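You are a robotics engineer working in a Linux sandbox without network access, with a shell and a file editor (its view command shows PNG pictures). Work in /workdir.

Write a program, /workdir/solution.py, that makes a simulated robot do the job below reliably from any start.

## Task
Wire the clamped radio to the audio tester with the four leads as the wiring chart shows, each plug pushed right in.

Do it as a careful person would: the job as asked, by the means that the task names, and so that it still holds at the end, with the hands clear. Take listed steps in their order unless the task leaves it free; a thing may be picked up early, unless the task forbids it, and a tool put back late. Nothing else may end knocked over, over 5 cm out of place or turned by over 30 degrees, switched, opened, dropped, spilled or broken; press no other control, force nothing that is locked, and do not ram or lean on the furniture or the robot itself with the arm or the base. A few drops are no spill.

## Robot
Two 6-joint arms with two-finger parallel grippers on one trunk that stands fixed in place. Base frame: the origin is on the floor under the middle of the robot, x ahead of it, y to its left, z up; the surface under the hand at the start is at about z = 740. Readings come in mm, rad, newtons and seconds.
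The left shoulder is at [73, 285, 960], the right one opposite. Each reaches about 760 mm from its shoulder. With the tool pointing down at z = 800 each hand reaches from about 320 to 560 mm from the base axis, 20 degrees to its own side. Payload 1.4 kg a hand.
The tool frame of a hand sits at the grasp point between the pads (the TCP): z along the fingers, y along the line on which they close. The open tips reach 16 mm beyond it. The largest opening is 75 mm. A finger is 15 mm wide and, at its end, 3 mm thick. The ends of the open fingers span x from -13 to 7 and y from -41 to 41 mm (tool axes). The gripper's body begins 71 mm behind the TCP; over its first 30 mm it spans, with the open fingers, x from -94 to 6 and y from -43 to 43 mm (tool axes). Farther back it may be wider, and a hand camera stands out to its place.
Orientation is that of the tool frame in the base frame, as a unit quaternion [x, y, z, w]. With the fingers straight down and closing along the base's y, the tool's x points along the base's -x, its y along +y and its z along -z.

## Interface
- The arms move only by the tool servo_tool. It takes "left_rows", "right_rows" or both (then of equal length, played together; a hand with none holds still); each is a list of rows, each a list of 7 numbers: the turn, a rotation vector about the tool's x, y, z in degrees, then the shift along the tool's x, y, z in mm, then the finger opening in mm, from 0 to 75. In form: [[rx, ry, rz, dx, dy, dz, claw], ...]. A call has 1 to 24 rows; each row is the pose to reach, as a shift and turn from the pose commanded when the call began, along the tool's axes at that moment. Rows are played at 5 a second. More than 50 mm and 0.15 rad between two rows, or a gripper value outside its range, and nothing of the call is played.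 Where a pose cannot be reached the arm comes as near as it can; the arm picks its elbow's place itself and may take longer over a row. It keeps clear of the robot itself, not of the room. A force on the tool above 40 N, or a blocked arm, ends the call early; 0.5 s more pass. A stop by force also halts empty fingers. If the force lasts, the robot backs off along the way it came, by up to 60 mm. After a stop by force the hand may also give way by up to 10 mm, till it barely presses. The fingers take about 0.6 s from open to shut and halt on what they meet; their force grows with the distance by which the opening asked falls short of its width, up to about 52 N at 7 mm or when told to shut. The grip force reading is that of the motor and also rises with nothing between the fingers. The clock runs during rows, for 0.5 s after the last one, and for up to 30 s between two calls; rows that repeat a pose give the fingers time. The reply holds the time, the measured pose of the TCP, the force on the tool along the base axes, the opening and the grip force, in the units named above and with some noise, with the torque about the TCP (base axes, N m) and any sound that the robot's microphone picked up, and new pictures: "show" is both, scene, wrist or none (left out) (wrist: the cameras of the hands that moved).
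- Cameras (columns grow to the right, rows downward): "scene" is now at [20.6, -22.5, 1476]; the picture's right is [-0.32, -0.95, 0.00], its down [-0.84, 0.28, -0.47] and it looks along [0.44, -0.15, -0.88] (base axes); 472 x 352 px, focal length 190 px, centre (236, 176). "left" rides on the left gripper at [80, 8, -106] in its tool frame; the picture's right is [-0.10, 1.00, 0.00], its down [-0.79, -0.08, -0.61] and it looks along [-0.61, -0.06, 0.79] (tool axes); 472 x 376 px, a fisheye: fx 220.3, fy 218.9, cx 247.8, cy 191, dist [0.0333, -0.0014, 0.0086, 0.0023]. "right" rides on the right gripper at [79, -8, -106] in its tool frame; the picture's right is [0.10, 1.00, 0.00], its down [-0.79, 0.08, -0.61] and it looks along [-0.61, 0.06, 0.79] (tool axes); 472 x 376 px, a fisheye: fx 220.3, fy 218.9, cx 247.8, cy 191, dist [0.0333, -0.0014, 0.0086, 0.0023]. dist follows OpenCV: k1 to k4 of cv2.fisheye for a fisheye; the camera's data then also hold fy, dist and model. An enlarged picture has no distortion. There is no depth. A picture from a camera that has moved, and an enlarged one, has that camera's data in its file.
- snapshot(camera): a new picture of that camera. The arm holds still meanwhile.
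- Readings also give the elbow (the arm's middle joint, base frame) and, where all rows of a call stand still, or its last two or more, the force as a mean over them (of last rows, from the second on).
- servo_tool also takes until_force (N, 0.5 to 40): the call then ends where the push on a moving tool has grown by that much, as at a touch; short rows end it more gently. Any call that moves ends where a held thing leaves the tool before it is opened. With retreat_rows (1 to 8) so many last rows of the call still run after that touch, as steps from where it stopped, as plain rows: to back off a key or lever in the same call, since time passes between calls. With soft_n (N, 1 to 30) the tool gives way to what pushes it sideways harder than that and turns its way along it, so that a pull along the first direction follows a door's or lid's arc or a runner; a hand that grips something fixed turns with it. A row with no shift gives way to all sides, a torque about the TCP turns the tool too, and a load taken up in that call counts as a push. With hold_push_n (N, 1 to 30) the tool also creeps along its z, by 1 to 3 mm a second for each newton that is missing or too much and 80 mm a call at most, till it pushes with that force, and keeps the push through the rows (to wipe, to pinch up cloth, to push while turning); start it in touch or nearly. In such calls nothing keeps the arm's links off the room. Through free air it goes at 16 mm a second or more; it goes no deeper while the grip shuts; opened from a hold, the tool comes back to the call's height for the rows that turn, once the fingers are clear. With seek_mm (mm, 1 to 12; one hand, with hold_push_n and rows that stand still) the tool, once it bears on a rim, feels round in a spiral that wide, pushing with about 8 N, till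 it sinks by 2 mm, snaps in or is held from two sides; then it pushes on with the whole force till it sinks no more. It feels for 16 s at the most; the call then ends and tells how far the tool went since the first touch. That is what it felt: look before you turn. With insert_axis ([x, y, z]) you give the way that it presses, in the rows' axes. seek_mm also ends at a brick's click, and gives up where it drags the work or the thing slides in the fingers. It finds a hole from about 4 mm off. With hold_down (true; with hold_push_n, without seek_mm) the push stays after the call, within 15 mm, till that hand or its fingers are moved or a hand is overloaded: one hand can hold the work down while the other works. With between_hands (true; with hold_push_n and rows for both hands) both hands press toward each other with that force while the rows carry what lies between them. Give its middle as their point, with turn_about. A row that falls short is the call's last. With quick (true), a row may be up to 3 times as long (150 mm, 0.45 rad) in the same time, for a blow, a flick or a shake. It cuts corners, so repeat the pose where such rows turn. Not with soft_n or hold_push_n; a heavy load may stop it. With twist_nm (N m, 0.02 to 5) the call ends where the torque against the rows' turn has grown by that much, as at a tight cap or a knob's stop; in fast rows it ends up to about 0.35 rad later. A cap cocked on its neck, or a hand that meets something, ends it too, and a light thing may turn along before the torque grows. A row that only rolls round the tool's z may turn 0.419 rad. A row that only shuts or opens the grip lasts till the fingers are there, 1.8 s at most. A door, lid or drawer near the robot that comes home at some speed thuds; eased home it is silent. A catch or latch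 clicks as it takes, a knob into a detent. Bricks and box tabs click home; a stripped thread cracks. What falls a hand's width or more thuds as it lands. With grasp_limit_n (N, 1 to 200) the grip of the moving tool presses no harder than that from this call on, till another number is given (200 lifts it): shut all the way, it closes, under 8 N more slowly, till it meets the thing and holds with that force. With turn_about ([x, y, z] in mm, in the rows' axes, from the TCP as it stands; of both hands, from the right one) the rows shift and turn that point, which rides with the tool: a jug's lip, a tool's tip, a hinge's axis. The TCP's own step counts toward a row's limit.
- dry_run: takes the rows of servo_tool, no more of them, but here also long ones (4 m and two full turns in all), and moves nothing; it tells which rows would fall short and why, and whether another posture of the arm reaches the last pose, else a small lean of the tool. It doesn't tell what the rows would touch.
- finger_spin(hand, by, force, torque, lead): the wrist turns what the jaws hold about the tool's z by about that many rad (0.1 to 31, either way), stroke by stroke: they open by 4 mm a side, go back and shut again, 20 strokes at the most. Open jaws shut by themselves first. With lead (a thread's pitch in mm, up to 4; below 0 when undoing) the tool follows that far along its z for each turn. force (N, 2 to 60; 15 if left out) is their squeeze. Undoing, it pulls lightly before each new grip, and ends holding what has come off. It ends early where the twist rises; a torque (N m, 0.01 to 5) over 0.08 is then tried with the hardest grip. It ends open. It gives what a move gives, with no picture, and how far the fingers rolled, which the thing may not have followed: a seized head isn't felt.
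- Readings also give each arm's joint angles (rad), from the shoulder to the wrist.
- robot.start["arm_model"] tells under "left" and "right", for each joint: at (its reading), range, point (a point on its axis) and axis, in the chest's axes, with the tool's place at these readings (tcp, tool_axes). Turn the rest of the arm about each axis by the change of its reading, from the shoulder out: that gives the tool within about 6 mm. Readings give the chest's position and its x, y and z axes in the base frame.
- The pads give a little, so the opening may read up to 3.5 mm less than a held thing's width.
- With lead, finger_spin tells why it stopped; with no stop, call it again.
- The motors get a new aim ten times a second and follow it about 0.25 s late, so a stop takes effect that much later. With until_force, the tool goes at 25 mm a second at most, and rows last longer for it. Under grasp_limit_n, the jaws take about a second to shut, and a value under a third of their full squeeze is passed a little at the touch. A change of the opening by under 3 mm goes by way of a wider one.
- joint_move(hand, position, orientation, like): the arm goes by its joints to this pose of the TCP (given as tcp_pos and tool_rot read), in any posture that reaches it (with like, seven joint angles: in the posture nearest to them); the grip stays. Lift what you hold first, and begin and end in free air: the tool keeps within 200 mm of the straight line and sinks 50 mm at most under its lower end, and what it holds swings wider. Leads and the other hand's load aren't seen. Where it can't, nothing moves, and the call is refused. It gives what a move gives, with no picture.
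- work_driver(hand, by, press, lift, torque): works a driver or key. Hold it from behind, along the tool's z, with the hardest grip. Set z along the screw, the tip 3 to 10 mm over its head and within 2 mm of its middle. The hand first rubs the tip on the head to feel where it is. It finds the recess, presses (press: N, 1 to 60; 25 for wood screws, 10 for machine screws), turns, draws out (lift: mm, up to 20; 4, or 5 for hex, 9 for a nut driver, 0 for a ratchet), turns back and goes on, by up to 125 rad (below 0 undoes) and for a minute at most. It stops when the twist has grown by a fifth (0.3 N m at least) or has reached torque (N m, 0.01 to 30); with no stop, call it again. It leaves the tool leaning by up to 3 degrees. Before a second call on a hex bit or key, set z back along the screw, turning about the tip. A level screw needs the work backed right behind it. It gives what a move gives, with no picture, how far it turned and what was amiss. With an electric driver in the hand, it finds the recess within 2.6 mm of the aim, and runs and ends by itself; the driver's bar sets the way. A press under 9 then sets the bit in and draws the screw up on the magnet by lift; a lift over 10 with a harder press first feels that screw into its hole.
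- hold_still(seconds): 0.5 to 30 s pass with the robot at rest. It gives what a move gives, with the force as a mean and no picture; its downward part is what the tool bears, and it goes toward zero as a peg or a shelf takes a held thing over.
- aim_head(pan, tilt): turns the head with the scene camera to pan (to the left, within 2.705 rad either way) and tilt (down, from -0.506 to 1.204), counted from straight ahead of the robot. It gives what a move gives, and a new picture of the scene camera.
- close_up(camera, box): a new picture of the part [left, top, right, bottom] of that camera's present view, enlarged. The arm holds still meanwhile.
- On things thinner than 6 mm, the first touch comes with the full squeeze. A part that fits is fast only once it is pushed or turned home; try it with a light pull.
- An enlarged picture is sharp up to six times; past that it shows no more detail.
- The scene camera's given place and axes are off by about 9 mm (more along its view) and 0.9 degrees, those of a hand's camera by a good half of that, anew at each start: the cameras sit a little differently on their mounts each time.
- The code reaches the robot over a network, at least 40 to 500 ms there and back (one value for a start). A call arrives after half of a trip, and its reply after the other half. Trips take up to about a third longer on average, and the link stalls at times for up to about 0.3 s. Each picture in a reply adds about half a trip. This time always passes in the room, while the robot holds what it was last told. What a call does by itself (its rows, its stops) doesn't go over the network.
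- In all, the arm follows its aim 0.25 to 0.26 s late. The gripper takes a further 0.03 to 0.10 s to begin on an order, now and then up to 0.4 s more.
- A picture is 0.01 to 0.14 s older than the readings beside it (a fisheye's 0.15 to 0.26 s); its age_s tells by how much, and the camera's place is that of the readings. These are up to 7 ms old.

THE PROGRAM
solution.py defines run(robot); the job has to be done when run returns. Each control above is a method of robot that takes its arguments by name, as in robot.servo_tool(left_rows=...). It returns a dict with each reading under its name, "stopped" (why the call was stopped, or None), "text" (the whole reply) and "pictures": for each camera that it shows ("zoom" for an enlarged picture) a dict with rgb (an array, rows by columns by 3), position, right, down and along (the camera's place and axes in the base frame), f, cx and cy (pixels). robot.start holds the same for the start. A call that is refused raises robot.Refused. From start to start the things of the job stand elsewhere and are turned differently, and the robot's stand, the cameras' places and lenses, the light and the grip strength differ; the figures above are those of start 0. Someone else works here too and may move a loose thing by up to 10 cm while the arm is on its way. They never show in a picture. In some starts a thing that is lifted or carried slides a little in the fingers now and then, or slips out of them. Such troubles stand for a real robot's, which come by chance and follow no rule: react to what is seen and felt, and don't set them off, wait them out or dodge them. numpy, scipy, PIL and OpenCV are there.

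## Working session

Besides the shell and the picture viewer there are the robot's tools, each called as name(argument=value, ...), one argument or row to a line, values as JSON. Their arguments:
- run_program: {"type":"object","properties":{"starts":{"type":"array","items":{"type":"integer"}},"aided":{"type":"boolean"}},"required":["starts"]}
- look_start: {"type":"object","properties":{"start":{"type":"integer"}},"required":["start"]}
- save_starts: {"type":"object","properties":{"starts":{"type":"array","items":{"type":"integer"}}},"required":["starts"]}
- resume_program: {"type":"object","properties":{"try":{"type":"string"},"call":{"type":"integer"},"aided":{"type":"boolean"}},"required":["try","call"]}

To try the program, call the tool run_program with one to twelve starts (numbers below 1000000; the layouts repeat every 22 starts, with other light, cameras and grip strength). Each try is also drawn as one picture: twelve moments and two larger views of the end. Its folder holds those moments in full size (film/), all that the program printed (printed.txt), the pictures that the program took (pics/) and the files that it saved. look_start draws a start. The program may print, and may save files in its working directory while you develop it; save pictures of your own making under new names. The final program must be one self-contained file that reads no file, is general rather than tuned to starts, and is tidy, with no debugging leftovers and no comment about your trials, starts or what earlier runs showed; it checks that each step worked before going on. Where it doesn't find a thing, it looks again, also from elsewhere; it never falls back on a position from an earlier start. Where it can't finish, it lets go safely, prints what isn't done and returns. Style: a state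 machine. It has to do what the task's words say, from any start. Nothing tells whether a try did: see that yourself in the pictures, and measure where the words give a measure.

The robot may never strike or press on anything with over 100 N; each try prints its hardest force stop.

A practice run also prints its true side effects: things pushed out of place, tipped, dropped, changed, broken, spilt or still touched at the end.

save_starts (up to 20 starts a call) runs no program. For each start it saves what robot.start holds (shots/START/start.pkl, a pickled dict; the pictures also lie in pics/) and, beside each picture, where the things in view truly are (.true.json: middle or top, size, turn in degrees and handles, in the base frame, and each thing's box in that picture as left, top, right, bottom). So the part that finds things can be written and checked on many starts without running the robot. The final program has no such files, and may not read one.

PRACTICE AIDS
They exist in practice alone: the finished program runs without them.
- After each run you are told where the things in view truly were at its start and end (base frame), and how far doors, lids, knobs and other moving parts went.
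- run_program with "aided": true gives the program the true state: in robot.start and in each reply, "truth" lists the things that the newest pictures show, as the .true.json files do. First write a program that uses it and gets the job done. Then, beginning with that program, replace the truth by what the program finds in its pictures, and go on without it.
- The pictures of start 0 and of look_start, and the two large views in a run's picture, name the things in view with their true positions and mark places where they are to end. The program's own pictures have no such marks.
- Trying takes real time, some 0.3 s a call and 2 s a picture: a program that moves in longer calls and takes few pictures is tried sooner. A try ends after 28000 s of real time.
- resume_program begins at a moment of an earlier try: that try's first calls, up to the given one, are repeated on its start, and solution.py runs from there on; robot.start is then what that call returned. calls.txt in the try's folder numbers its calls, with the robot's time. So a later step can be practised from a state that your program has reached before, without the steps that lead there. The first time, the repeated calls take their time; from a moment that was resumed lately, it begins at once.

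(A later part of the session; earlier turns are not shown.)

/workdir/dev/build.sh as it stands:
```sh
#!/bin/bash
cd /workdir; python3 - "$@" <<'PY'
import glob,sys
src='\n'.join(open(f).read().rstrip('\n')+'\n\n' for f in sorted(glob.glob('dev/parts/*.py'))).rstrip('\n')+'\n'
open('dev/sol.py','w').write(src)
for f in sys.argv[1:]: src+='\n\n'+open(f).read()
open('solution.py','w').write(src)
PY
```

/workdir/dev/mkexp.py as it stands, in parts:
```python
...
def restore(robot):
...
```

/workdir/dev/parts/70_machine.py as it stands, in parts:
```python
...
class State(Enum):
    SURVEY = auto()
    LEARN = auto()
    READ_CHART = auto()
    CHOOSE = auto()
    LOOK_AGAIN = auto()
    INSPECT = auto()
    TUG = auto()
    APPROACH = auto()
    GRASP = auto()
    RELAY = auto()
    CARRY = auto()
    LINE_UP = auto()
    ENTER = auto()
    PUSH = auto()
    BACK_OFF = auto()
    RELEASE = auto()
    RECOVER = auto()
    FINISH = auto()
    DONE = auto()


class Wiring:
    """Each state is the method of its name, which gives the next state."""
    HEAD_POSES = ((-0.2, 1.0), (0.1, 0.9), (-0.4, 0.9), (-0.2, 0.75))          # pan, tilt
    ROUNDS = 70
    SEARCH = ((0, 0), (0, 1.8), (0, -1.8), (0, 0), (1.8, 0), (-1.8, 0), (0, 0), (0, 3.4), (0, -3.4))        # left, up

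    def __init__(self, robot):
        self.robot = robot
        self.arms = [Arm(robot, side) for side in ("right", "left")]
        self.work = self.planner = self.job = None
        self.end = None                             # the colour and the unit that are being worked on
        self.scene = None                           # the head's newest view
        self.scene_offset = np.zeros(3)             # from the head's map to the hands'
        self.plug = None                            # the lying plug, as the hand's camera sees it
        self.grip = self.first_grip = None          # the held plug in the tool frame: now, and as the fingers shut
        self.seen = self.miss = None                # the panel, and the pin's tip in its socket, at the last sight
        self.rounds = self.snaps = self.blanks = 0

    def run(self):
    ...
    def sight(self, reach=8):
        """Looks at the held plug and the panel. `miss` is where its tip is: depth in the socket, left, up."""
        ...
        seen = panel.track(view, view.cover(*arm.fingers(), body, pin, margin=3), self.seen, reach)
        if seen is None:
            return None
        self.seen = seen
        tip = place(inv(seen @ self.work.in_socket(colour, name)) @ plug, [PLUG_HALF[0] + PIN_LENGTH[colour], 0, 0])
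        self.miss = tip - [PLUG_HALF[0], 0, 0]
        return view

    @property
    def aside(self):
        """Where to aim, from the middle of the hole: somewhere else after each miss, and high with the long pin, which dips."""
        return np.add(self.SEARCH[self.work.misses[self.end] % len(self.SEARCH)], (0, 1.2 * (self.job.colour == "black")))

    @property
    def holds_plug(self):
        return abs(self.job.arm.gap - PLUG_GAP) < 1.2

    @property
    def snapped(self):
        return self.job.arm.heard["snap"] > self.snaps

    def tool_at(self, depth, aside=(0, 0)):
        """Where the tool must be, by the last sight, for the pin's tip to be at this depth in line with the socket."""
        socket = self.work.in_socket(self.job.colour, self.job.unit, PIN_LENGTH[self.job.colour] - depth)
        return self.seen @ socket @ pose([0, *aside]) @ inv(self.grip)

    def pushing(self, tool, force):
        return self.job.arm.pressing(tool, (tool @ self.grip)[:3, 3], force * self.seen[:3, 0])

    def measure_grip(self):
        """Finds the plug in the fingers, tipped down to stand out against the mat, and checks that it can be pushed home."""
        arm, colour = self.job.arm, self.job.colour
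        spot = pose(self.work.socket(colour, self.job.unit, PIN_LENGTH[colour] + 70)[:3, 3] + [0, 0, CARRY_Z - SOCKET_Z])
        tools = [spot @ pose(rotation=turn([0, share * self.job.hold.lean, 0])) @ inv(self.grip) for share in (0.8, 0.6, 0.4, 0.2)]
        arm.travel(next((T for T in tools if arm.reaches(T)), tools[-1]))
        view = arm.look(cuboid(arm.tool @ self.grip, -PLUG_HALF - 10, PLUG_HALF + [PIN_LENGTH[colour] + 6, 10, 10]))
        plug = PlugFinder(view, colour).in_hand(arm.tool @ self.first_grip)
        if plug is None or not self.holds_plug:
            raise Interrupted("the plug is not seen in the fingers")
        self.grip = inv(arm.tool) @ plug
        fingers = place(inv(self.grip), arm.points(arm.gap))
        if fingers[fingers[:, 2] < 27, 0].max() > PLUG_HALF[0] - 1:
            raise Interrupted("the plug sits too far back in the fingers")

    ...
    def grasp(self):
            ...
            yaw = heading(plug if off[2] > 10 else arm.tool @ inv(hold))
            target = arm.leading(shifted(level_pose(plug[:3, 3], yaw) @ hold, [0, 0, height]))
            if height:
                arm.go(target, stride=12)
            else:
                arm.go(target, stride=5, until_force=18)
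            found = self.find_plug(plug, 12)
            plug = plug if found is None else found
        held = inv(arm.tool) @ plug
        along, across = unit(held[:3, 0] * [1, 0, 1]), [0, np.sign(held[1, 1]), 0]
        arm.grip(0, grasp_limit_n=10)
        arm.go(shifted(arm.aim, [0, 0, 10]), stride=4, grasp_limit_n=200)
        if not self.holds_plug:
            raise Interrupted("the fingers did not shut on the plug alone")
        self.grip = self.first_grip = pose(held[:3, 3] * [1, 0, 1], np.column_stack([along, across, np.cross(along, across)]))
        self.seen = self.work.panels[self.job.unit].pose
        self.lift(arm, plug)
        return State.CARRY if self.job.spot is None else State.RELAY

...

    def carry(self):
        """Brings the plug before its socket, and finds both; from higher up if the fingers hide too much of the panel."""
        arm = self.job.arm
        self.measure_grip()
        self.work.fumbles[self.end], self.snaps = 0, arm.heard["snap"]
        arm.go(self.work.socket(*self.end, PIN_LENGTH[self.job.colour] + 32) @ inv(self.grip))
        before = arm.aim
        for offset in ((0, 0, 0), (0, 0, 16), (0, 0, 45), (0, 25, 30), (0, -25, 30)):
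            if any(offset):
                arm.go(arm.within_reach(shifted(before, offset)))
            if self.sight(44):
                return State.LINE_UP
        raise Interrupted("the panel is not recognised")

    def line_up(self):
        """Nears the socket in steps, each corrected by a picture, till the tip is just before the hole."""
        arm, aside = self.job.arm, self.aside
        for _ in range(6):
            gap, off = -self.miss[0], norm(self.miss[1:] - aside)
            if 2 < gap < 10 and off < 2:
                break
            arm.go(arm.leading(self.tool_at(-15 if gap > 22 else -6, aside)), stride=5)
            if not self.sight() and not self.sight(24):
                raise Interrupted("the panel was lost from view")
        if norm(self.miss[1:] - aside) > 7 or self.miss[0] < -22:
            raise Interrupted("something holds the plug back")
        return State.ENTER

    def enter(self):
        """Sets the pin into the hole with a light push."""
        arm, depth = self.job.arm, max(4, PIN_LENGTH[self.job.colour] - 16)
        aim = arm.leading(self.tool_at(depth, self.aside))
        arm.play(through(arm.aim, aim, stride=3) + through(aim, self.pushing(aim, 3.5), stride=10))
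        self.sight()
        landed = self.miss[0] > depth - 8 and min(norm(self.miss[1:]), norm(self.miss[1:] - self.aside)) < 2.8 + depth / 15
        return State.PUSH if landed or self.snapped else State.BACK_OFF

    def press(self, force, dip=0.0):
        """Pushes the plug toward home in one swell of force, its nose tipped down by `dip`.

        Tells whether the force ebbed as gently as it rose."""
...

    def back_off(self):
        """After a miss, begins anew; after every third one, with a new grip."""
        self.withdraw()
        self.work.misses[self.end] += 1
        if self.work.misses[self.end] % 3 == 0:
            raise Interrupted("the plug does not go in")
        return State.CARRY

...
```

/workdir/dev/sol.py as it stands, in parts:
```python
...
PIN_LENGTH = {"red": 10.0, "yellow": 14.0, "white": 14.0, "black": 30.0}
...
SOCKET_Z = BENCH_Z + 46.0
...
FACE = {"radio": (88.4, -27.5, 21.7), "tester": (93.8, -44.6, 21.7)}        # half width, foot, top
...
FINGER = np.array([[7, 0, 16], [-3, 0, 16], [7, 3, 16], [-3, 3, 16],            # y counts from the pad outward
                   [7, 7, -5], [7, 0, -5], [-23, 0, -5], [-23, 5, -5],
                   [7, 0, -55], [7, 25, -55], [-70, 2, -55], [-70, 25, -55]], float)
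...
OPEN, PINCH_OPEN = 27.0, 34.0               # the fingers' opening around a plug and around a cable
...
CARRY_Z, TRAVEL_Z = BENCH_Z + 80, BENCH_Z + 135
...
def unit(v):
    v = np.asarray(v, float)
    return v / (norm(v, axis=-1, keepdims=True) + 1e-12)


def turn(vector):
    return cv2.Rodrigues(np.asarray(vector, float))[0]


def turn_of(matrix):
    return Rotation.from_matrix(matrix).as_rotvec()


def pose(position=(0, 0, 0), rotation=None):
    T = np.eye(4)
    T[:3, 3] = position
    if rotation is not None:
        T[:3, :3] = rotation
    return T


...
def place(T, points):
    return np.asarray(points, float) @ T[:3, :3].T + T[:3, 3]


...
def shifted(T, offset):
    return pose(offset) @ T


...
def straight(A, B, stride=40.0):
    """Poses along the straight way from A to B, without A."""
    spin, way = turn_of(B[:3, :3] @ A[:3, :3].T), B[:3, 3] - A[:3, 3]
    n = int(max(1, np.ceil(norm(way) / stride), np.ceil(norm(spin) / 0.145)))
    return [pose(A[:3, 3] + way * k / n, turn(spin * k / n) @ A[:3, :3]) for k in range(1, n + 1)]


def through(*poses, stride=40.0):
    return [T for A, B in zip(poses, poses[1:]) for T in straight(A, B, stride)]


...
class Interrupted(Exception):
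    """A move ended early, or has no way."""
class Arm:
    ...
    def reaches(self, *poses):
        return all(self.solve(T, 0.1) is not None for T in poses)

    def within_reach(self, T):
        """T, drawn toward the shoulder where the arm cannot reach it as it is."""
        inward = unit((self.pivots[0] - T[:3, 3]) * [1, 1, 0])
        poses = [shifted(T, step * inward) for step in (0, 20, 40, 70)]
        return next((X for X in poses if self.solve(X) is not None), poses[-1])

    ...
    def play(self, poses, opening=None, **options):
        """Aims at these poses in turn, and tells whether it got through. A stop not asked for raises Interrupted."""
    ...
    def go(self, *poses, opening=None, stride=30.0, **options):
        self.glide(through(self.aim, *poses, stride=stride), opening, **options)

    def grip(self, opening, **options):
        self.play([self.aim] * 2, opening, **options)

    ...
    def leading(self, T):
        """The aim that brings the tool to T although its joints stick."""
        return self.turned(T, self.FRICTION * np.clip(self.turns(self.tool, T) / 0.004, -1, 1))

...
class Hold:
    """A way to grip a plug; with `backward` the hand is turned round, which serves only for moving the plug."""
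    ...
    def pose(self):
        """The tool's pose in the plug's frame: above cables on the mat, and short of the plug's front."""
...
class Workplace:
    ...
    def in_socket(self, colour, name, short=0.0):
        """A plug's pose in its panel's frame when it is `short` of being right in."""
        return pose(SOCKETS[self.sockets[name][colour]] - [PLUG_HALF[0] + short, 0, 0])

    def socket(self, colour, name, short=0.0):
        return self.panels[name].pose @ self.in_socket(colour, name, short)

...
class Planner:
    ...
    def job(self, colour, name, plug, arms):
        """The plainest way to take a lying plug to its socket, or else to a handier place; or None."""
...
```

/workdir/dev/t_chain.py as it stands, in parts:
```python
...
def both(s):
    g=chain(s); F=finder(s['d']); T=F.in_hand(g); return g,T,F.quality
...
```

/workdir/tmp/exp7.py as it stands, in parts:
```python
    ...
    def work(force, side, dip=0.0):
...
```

```bash
cd /workdir; cp -r dev/parts dev/parts_034; python3 - <<'EOF'
import sys; sys.path.insert(0,'dev'); from sub import sub
sub('10_geometry',('''    """Poses along the straight way from A to B, without A."""
    spin, way = turn_of(B[:3, :3] @ A[:3, :3].T), B[:3, 3] - A[:3, 3]
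    n = int(max(1, np.ceil(norm(way) / stride), np.ceil(norm(spin) / 0.145)))''',
'''    """Poses along the straight way from A to B, without A."""
    spin, way = turn_of(B[:3, :3] @ A[:3, :3].T), B[:3, 3] - A[:3, 3]
    n = int(max(1, np.ceil(norm(way) / stride), np.ceil(norm(spin) / max(0.145, stride / 330))))'''))
s=open('dev/parts/70_machine.py').read()
a=s.index('    def carry(self):'); b=s.index('    def back_off(self):')
s=s[:a]+'''    def carry(self):
        """Brings the plug before its socket, above the cables that cross there, and finds both."""
        arm = self.job.arm
        self.measure_grip()
        self.work.fumbles[self.end], self.snaps, self.regripped = 0, arm.heard["snap"], False
        before = self.work.socket(*self.end, PIN_LENGTH[self.job.colour] + 32) @ inv(self.grip)
        for offset in ((0, 0, 36), (0, 0, 50), (0, 0, 16), (0, 25, 30), (0, -25, 30)):
            arm.go(arm.within_reach(shifted(before, offset)))
            if self.sight(44):
                return State.LINE_UP
        raise Interrupted("the panel is not recognised")

    def line_up(self):
        """Nears the socket in steps, each corrected by a picture, till the tip is just before the hole.

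        It comes down close to the panel, so that crossing cables end up under the plug; after a miss it presses them lower."""
        arm, aside = self.job.arm, self.aside
        descent = [self.tool_at(-13, (0, up)) for up in (self.miss[2], -12)[:1 + (self.work.misses[self.end] > 0)]]
        for step in range(7):
            if 2 < -self.miss[0] < 10 and norm(self.miss[1:] - aside) < 2:
                break
            if step:
                arm.go(arm.leading(self.tool_at(-6, aside)), stride=5)
            else:
                arm.go(*descent, self.tool_at(-13, aside), stride=6)
            if not self.sight(8 if step else 14) and not self.sight(24):
                raise Interrupted("the panel was lost from view")
        if norm(self.miss[1:] - aside) > 7 or self.miss[0] < -22:
            raise Interrupted("something holds the plug back")
        return State.ENTER

    def enter(self):
        """Sets the pin into the hole with a light push."""
        arm, depth = self.job.arm, max(4, PIN_LENGTH[self.job.colour] - 16)
        aim = arm.leading(self.tool_at(depth, self.aside))
        arm.play(through(arm.aim, aim, stride=3) + through(aim, self.pushing(aim, 3.5), stride=10))
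        self.sight()
        landed = self.miss[0] > depth - 8 and min(norm(self.miss[1:]), norm(self.miss[1:] - self.aside)) < 2.8 + depth / 15
        return State.PUSH if landed or self.snapped else State.BACK_OFF

    def press(self, force, dip):
        """Pushes the plug toward home in one swell of force, its nose tipped by `dip` against the way it tends to bind.

        The peak is kept short, or the arm would count as blocked. Tells whether the force ebbed as gently as it rose."""
        arm, colour = self.job.arm, self.job.colour
        home = self.tool_at(max(PIN_LENGTH[colour], self.miss[0]))
        tipped = home @ self.grip @ pose(rotation=turn([0, -dip if colour == "black" else dip, 0])) @ inv(self.grip)
        *swell, top = [self.pushing(tipped, level) for level in (4.5, 9, 13.5, 18, force)]
        rows = through(arm.aim, *swell, stride=30) + through(swell[-1], top, top, swell[-1], stride=145)
        try:
            arm.play(rows + through(swell[-1], swell[1], home, stride=48), quick=True)
        except Interrupted:
            if arm.gap < 10:
                raise
            return False
        return True

    def push(self):
        """Pushes, harder each time, till the plug snaps in."""
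        for self.effort in self.PRESSES[self.regripped]:
            self.press(*self.effort)
            seen = self.sight()
            if self.snapped:
                return State.SEAT
            if seen and (self.miss[0] < 3 or norm(self.miss[1:]) > 3 + self.miss[0] / 7):
                return State.BACK_OFF
            if self.cramped:
                break
        return State.REGRIP if self.miss[0] > 0.56 * PIN_LENGTH[self.job.colour] and not self.regripped else State.BACK_OFF

    def regrip(self):
        """Lets the plug settle in its socket and grips it anew, with the hand leaning well away from the panel."""
        arm, depth, length = self.job.arm, self.miss[0], PIN_LENGTH[self.job.colour]
        arm.play(straight(arm.aim, arm.tool))
        self.grip = None
        arm.grip(OPEN)
        holds = [Hold(0.8), Hold(0.7), self.job.hold.upright]
        hold = next((hold for hold in holds if arm.reaches(self.work.socket(*self.end, 10) @ hold.pose)), holds[-1])
        self.grip, target = inv(hold.pose), np.array([min(depth, length) - 3, 0, -1])
        for _ in range(5):
            arm.go(arm.leading(self.tool_at(target[0], target[1:])), stride=5)
            if (self.sight() or self.sight(24)) and (np.abs(self.miss - target) < 2.5).all():
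                break
        self.shut_on(self.seen @ self.work.in_socket(*self.end, length - depth))
        arm.grip(0, grasp_limit_n=200)
        if arm.gap < 10:
            raise Interrupted("the plug is not found again in its socket")
        self.sight()
        self.regripped = True
        return State.PUSH

    def seat(self):
        """Presses the plug right home, harder than it took to snap in, and checks that it stays there.

        After a hard push the check is stricter, for the snap may have come of a cable squashed against the panel."""
        length, (force, dip) = PIN_LENGTH[self.job.colour], self.effort
        for level in (min(force + 4, 32), force, 19):
            gentle = self.press(level, dip)
            seen = self.sight()
            if gentle and self.miss[0] > length - 2:
                break
        if self.cramped and not self.regripped:
            return State.REGRIP
        if seen and length - self.miss[0] > (1.4 if force > 26 and self.work.misses[self.end] < 3 else 4.5):
            return State.BACK_OFF
        self.work.seated.add(self.end)
        return State.RELEASE

    def withdraw(self):
        """Draws the pin straight back, harder each time that it is seen to be still in the socket."""
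        arm = self.job.arm
        for force in (3, 9, 15, 21, 27):
            here, clear = arm.tool, shifted(arm.tool, -(max(self.miss[0], 0) + 16) * self.seen[:3, 0])
            rows = through(arm.aim, here, stride=12) + through(here, self.pushing(here, -force * (self.miss[0] > 3)), clear)
            arm.play(rows, until_force=40)
            if not self.sight(24) or self.miss[0] < -4:
                self.miss = None
                return
        raise Interrupted("the plug is stuck half way")

'''+s[b:]
open('dev/parts/70_machine.py','w').write(s)
sub('70_machine',
('''    PUSH = auto()
''','''    PUSH = auto()
    REGRIP = auto()
    SEAT = auto()
'''),
('''(0, 3.4), (0, -3.4))        # left, up
''','''(0, 3.4), (0, -3.4))        # left, up
    PRESSES = (((19, 0.0), (24, 0.07), (29, 0.03)),         # force and dip: with the grip taken on the mat,
               ((25, 0.0), (30, 0.0), (32, -0.03)))         # and with one taken in the socket
'''),
('''        self.rounds = self.snaps = self.blanks = 0
''','''        self.effort, self.regripped = None, False   # the last press, and whether the grip was taken in the socket
        self.rounds = self.snaps = self.blanks = 0
'''),
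('''    def tool_at(self, depth''','''    @property
    def cramped(self):
        """Whether the fingers bear on the panel, by the last sight."""
        edge = place(inv(self.seen) @ self.job.arm.tool, np.linspace(FINGER[1], FINGER[10], 60))
        return edge[edge[:, 2] < FACE[self.job.unit][2] + 2, 0].max(initial=-np.inf) > -0.5

    def tool_at(self, depth'''),
('''    def measure_grip(self):''','''    def shut_on(self, plug):
        """Shuts the fingers gently on the plug at this pose, which they square and centre."""
        held = inv(self.job.arm.tool) @ plug
        along, across = unit(held[:3, 0] * [1, 0, 1]), [0, np.sign(held[1, 1]), 0]
        self.job.arm.grip(0, grasp_limit_n=10)
        self.grip = self.first_grip = pose(held[:3, 3] * [1, 0, 1], np.column_stack([along, across, np.cross(along, across)]))

    def measure_grip(self):'''),
('''        held = inv(arm.tool) @ plug
        along, across = unit(held[:3, 0] * [1, 0, 1]), [0, np.sign(held[1, 1]), 0]
        arm.grip(0, grasp_limit_n=10)
        arm.go(shifted(arm.aim, [0, 0, 10]), stride=4, grasp_limit_n=200)
        if not self.holds_plug:
            raise Interrupted("the fingers did not shut on the plug alone")
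        self.grip = self.first_grip = pose(held[:3, 3] * [1, 0, 1], np.column_stack([along, across, np.cross(along, across)]))
''','''        self.shut_on(plug)
        arm.go(shifted(arm.aim, [0, 0, 10]), stride=4, grasp_limit_n=200)
        if not self.holds_plug:
            self.grip = None
            raise Interrupted("the fingers did not shut on the plug alone")
'''),
('''[0, 0, CARRY_Z - SOCKET_Z])
        tools''','''[0, 0, CARRY_Z + 12 - SOCKET_Z])
        tools'''),
)
EOF
grep -n "def in_hand" -A32 dev/parts/40_plug.py
```

```text
160:    def in_hand(self, guess):
161-        """A plug between the fingers, or None. It may have slid in them, but keeps the pitch that it was gripped at."""
162-        across = np.cross(unit(place(inv(guess), self.view.origin) * [1, 0, 1]), [0, 1, 0])
163-        starts = self.search(guess, np.outer(np.arange(-8, 8.1, 0.5), across), np.zeros((1, 3)))
164-        return self.best(((T, T, [2, 0.2, 2, 0.003, 0.006, 0.003]) for T in starts), 0.42)
```

```bash
cd /workdir; python3 - <<'EOF'
import sys; sys.path.insert(0,'dev'); from sub import sub
sub('50_arm',('''    def turns(self, A, B):''','''    def strain(self, poses):
        """Plays poses that bend the joints against a held thing, and tells whether no stop cut them short."""
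        try:
            return self.play(poses, quick=True)
        except Interrupted:
            if not self.holding:
                raise
            return False

    def turns(self, A, B):'''),
('''    def forward(self, joints):''','''    @property
    def holding(self):
        return self.opening == 0 and self.gap > 10

    def forward(self, joints):'''))
sub('70_machine',
('''        descent = [self.tool_at(-13, (0, up)) for up in (self.miss[2], -12)[:1 + (self.work.misses[self.end] > 0)]]
        for step in range(7):
            if 2 < -self.miss[0] < 10 and norm(self.miss[1:] - aside) < 2:
                break
            if step:
                arm.go(arm.leading(self.tool_at(-6, aside)), stride=5)
            else:
                arm.go(*descent, self.tool_at(-13, aside), stride=6)
            if not self.sight(8 if step else 14) and not self.sight(24):
                raise Interrupted("the panel was lost from view")
''','''        heights = (self.miss[2], -12) if self.work.misses[self.end] else (self.miss[2],)
        arm.go(*(self.tool_at(-13, (0, up)) for up in heights), self.tool_at(-13, aside), stride=6)
        for step in range(7):
            if not self.sight() and not self.sight(24):
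                raise Interrupted("the panel was lost from view")
            if step == 6 or 2 < -self.miss[0] < 10 and norm(self.miss[1:] - aside) < 2:
                break
            arm.go(arm.leading(self.tool_at(-6, aside)), stride=5)
'''),
('''        rows = through(arm.aim, *swell, stride=30) + through(swell[-1], top, top, swell[-1], stride=145)
        try:
            arm.play(rows + through(swell[-1], swell[1], home, stride=48), quick=True)
        except Interrupted:
            if arm.gap < 10:
                raise
            return False
        return True
''','''        return arm.strain(through(arm.aim, *swell, stride=30) + through(swell[-1], top, top, swell[-1], stride=145)
                          + through(swell[-1], swell[1], home, stride=48))
'''),
('''        for self.effort in self.PRESSES[self.regripped]:
            self.press(*self.effort)
            seen = self.sight()
            if self.snapped:
                return State.SEAT
''','''        for force, dip in self.PRESSES[self.regripped]:
            self.press(force, dip)
            seen = self.sight()
            if self.snapped:
                self.work.seated.add(self.end)
                self.effort = force, dip
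                return State.SEAT
'''),
('''        arm.play(straight(arm.aim, arm.tool))
        self.grip = None
        arm.grip(OPEN)
        holds =''','''        arm.play(straight(arm.aim, arm.tool))
        arm.grip(OPEN)
        holds ='''),
('''        if arm.gap < 10:
            raise Interrupted("the plug is not found again''','''        if not arm.holding:
            raise Interrupted("the plug is not found again'''),
('''            return State.BACK_OFF
        self.work.seated.add(self.end)
        return State.RELEASE
''','''            return State.BACK_OFF
        return State.RELEASE
'''),
('''            rows = through(arm.aim, here, stride=12) + through(here, self.pushing(here, -force * (self.miss[0] > 3)), clear)
            arm.play(rows, until_force=40)
            if not self.sight(24) or self.miss[0] < -4:
                self.miss = None
''','''            pull = through(here, self.pushing(here, -force), clear) if self.miss[0] > 3 else straight(here, clear, 12)
            arm.strain(through(arm.aim, here, stride=12) + pull)
            if not self.sight(24) or self.miss[0] < -4:
                self.work.seated.discard(self.end)
                self.miss = None
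'''),
('''for force in (3, 9, 15, 21, 27):''','''for force in (7, 12, 17, 22, 27):'''),
('''        """After a miss, begins anew; after every third one, with a new grip."""''','''        """After a miss, begins anew; now and then from the mat, with a new grip."""'''),
('''        if self.work.misses[self.end] % 3 == 0:''','''        if self.regripped or self.work.misses[self.end] % 3 == 0:'''),
('''            if self.grip is not None and arm.gap > 10:''','''            if self.grip is not None and arm.holding:'''),
('''        self.effort, self.regripped = None, False   # the last press, and whether the grip was taken in the socket
''','''        self.effort = None                          # the force and the dip of the press that made the plug snap in
        self.regripped = False                      # whether the grip was taken in the socket
'''),
)
EOF
cat > tmp/exp10.py <<'EOF'
def run(robot):
    W, arm = restore(robot)
    W.job.hold = Hold(0.52)
    W.sight(); state = State.PUSH
    while state not in (State.CHOOSE, State.RECOVER):
        try: state = getattr(W, state.name.lower())()
        except Interrupted as e: print(e); break
    print(open('log.txt').read().replace('tilt [', '[').replace('  ', ' ')[-2600:])
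EOF
python3 dev/mkexp.py 034_start332 332 106 right tmp/exp10.py
```

```text
2207168
```

resume_program(
  try="034_start332",
  call=395,
  aided=true,
)

```text
start 332: the program ran to its end; ended at 705 s after 30 calls; force stops 0; side effects: wire black lead b is still touched; picture: runs/045_start332/film.png
truly, at the start (base frame, mm): black lead middle [365.0, 266.0, 737.0]; black plug middle [538.0, 225.0, 747.0], turned -114.0 degrees; black plug middle [514.0, 170.0, 747.0], turned -113.0 degrees; red lead middle [284.0, -184.0, 743.0]; red plug middle [264.0, 69.0, 747.0], turned 4.0 degrees; red plug middle [303.0, -438.0, 747.0], turned -176.0 degrees; yellow lead middle [379.0, -231.0, 743.0]; yellow plug middle [336.0, -18.0, 747.0], turned 11.0 degrees; yellow plug middle [417.0, -444.0, 747.0], turned -176.0 degrees; white lead middle [398.0, -205.0, 744.0]; white plug middle [411.0, -33.0, 747.0], turned 0.0 degrees; white plug middle [361.0, -372.0, 747.0], turned 164.0 degrees
truly, at the end (base frame, mm): black lead middle [316.0, -152.0, 764.0]; black plug middle [447.0, 11.0, 786.0], turned -90.0 degrees; black plug middle [397.0, -325.0, 788.0], turned -90.0 degrees; red lead middle [327.0, -101.0, 760.0]; red plug middle [437.0, 53.0, 786.0], turned -90.0 degrees; red plug middle [436.0, -239.0, 785.0], turned -90.0 degrees; yellow lead middle [339.0, -168.0, 761.0]; yellow plug middle [439.0, -73.0, 786.0], turned -90.0 degrees; yellow plug middle [439.0, -281.0, 786.0], turned -90.0 degrees; white lead middle [358.0, -125.0, 766.0]; white plug middle [439.0, -31.0, 786.0], turned -89.0 degrees; white plug middle [439.0, -197.0, 786.0], turned -90.0 degrees; wiring chart middle [755.0, -69.0, 913.0], turned -80.0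 degrees
the plug does not go in
  0.0  [1] miss [13.2 0.4 0. ] [-0.3 0.2 -0.2] true 423 -323 789 yaw 0 tilt 85
  0.0 PUSH
 668.6  [2] miss [20.6 0.8 -0.5] [ 0.  1. -0.1] true 430 -323 789 yaw 0 tilt 84
 673.0  [3] miss [28.2 0.6 -1.2] [ 0.5 -0.8 -0.1] true 437 -323 788 yaw 0 tilt 87
 676.4  stopped in row 12 (right hand): the arm was blocked; the commanded pose is 
 676.4  [4] miss [28.1 1.2 -1.2] [ 0.4 -0.6 0.1] true 438 -323 787 yaw 0 tilt 87
 676.4 REGRIP
 680.1  [5] miss [35.  1.  4.6] [ 0.4 -2.1 1.2] true 437 -323 786 yaw 0 tilt 90
 681.8  [6] miss [28.2 -1.3 8.1] [-0.1 -1.5 -0. ] true 437 -323 786 yaw 0 tilt 90
 683.5  [7] miss [25.9 -1.5 3.8] [ 0. -0.7 -0.2] true 437 -323 786 yaw 0 tilt 90
 684.9  [8] miss [27.4 -0.3 3.9] [-0. -0.7 -0. ] true 437 -323 786 yaw 0 tilt 90
 686.4  [9] miss [26.5 0.7 1.1] [-0.1 -0.3 0.1] true 437 -323 786 yaw 0 tilt 90
 688.8  shut 14.4 12.1
 690.0  shut 14.0 47.5
 690.0  [10] miss [27.5 0.3 -1.7] [-0.3 0.2 -0.1] true 437 -323 786 yaw 0 tilt 90
 690.0 PUSH
 694.2  [11] miss [31.3 0.7 -0.5] [ 0. -0.3 -0.1] true 441 -323 787 yaw 0 tilt 89
 698.4  [12] miss [34.  0.3 0.4] [ 0.1 -0.6 -0.1] true 444 -323 787 yaw 0 tilt 88
 702.6  [13] miss [34.1 0.4 -0.5] [ 0.2 0.3 -0.3] true 444 -323 787 yaw 0 tilt 88
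 702.6 BACK_OFF
 704.9  [14] miss [-12.5 -1.1  1.1] [ 0.1 -0.3 -0.1] true 398 -325 788 yaw 0 tilt 87
 704.9 !! back_off Interrupted the plug does not go in
```

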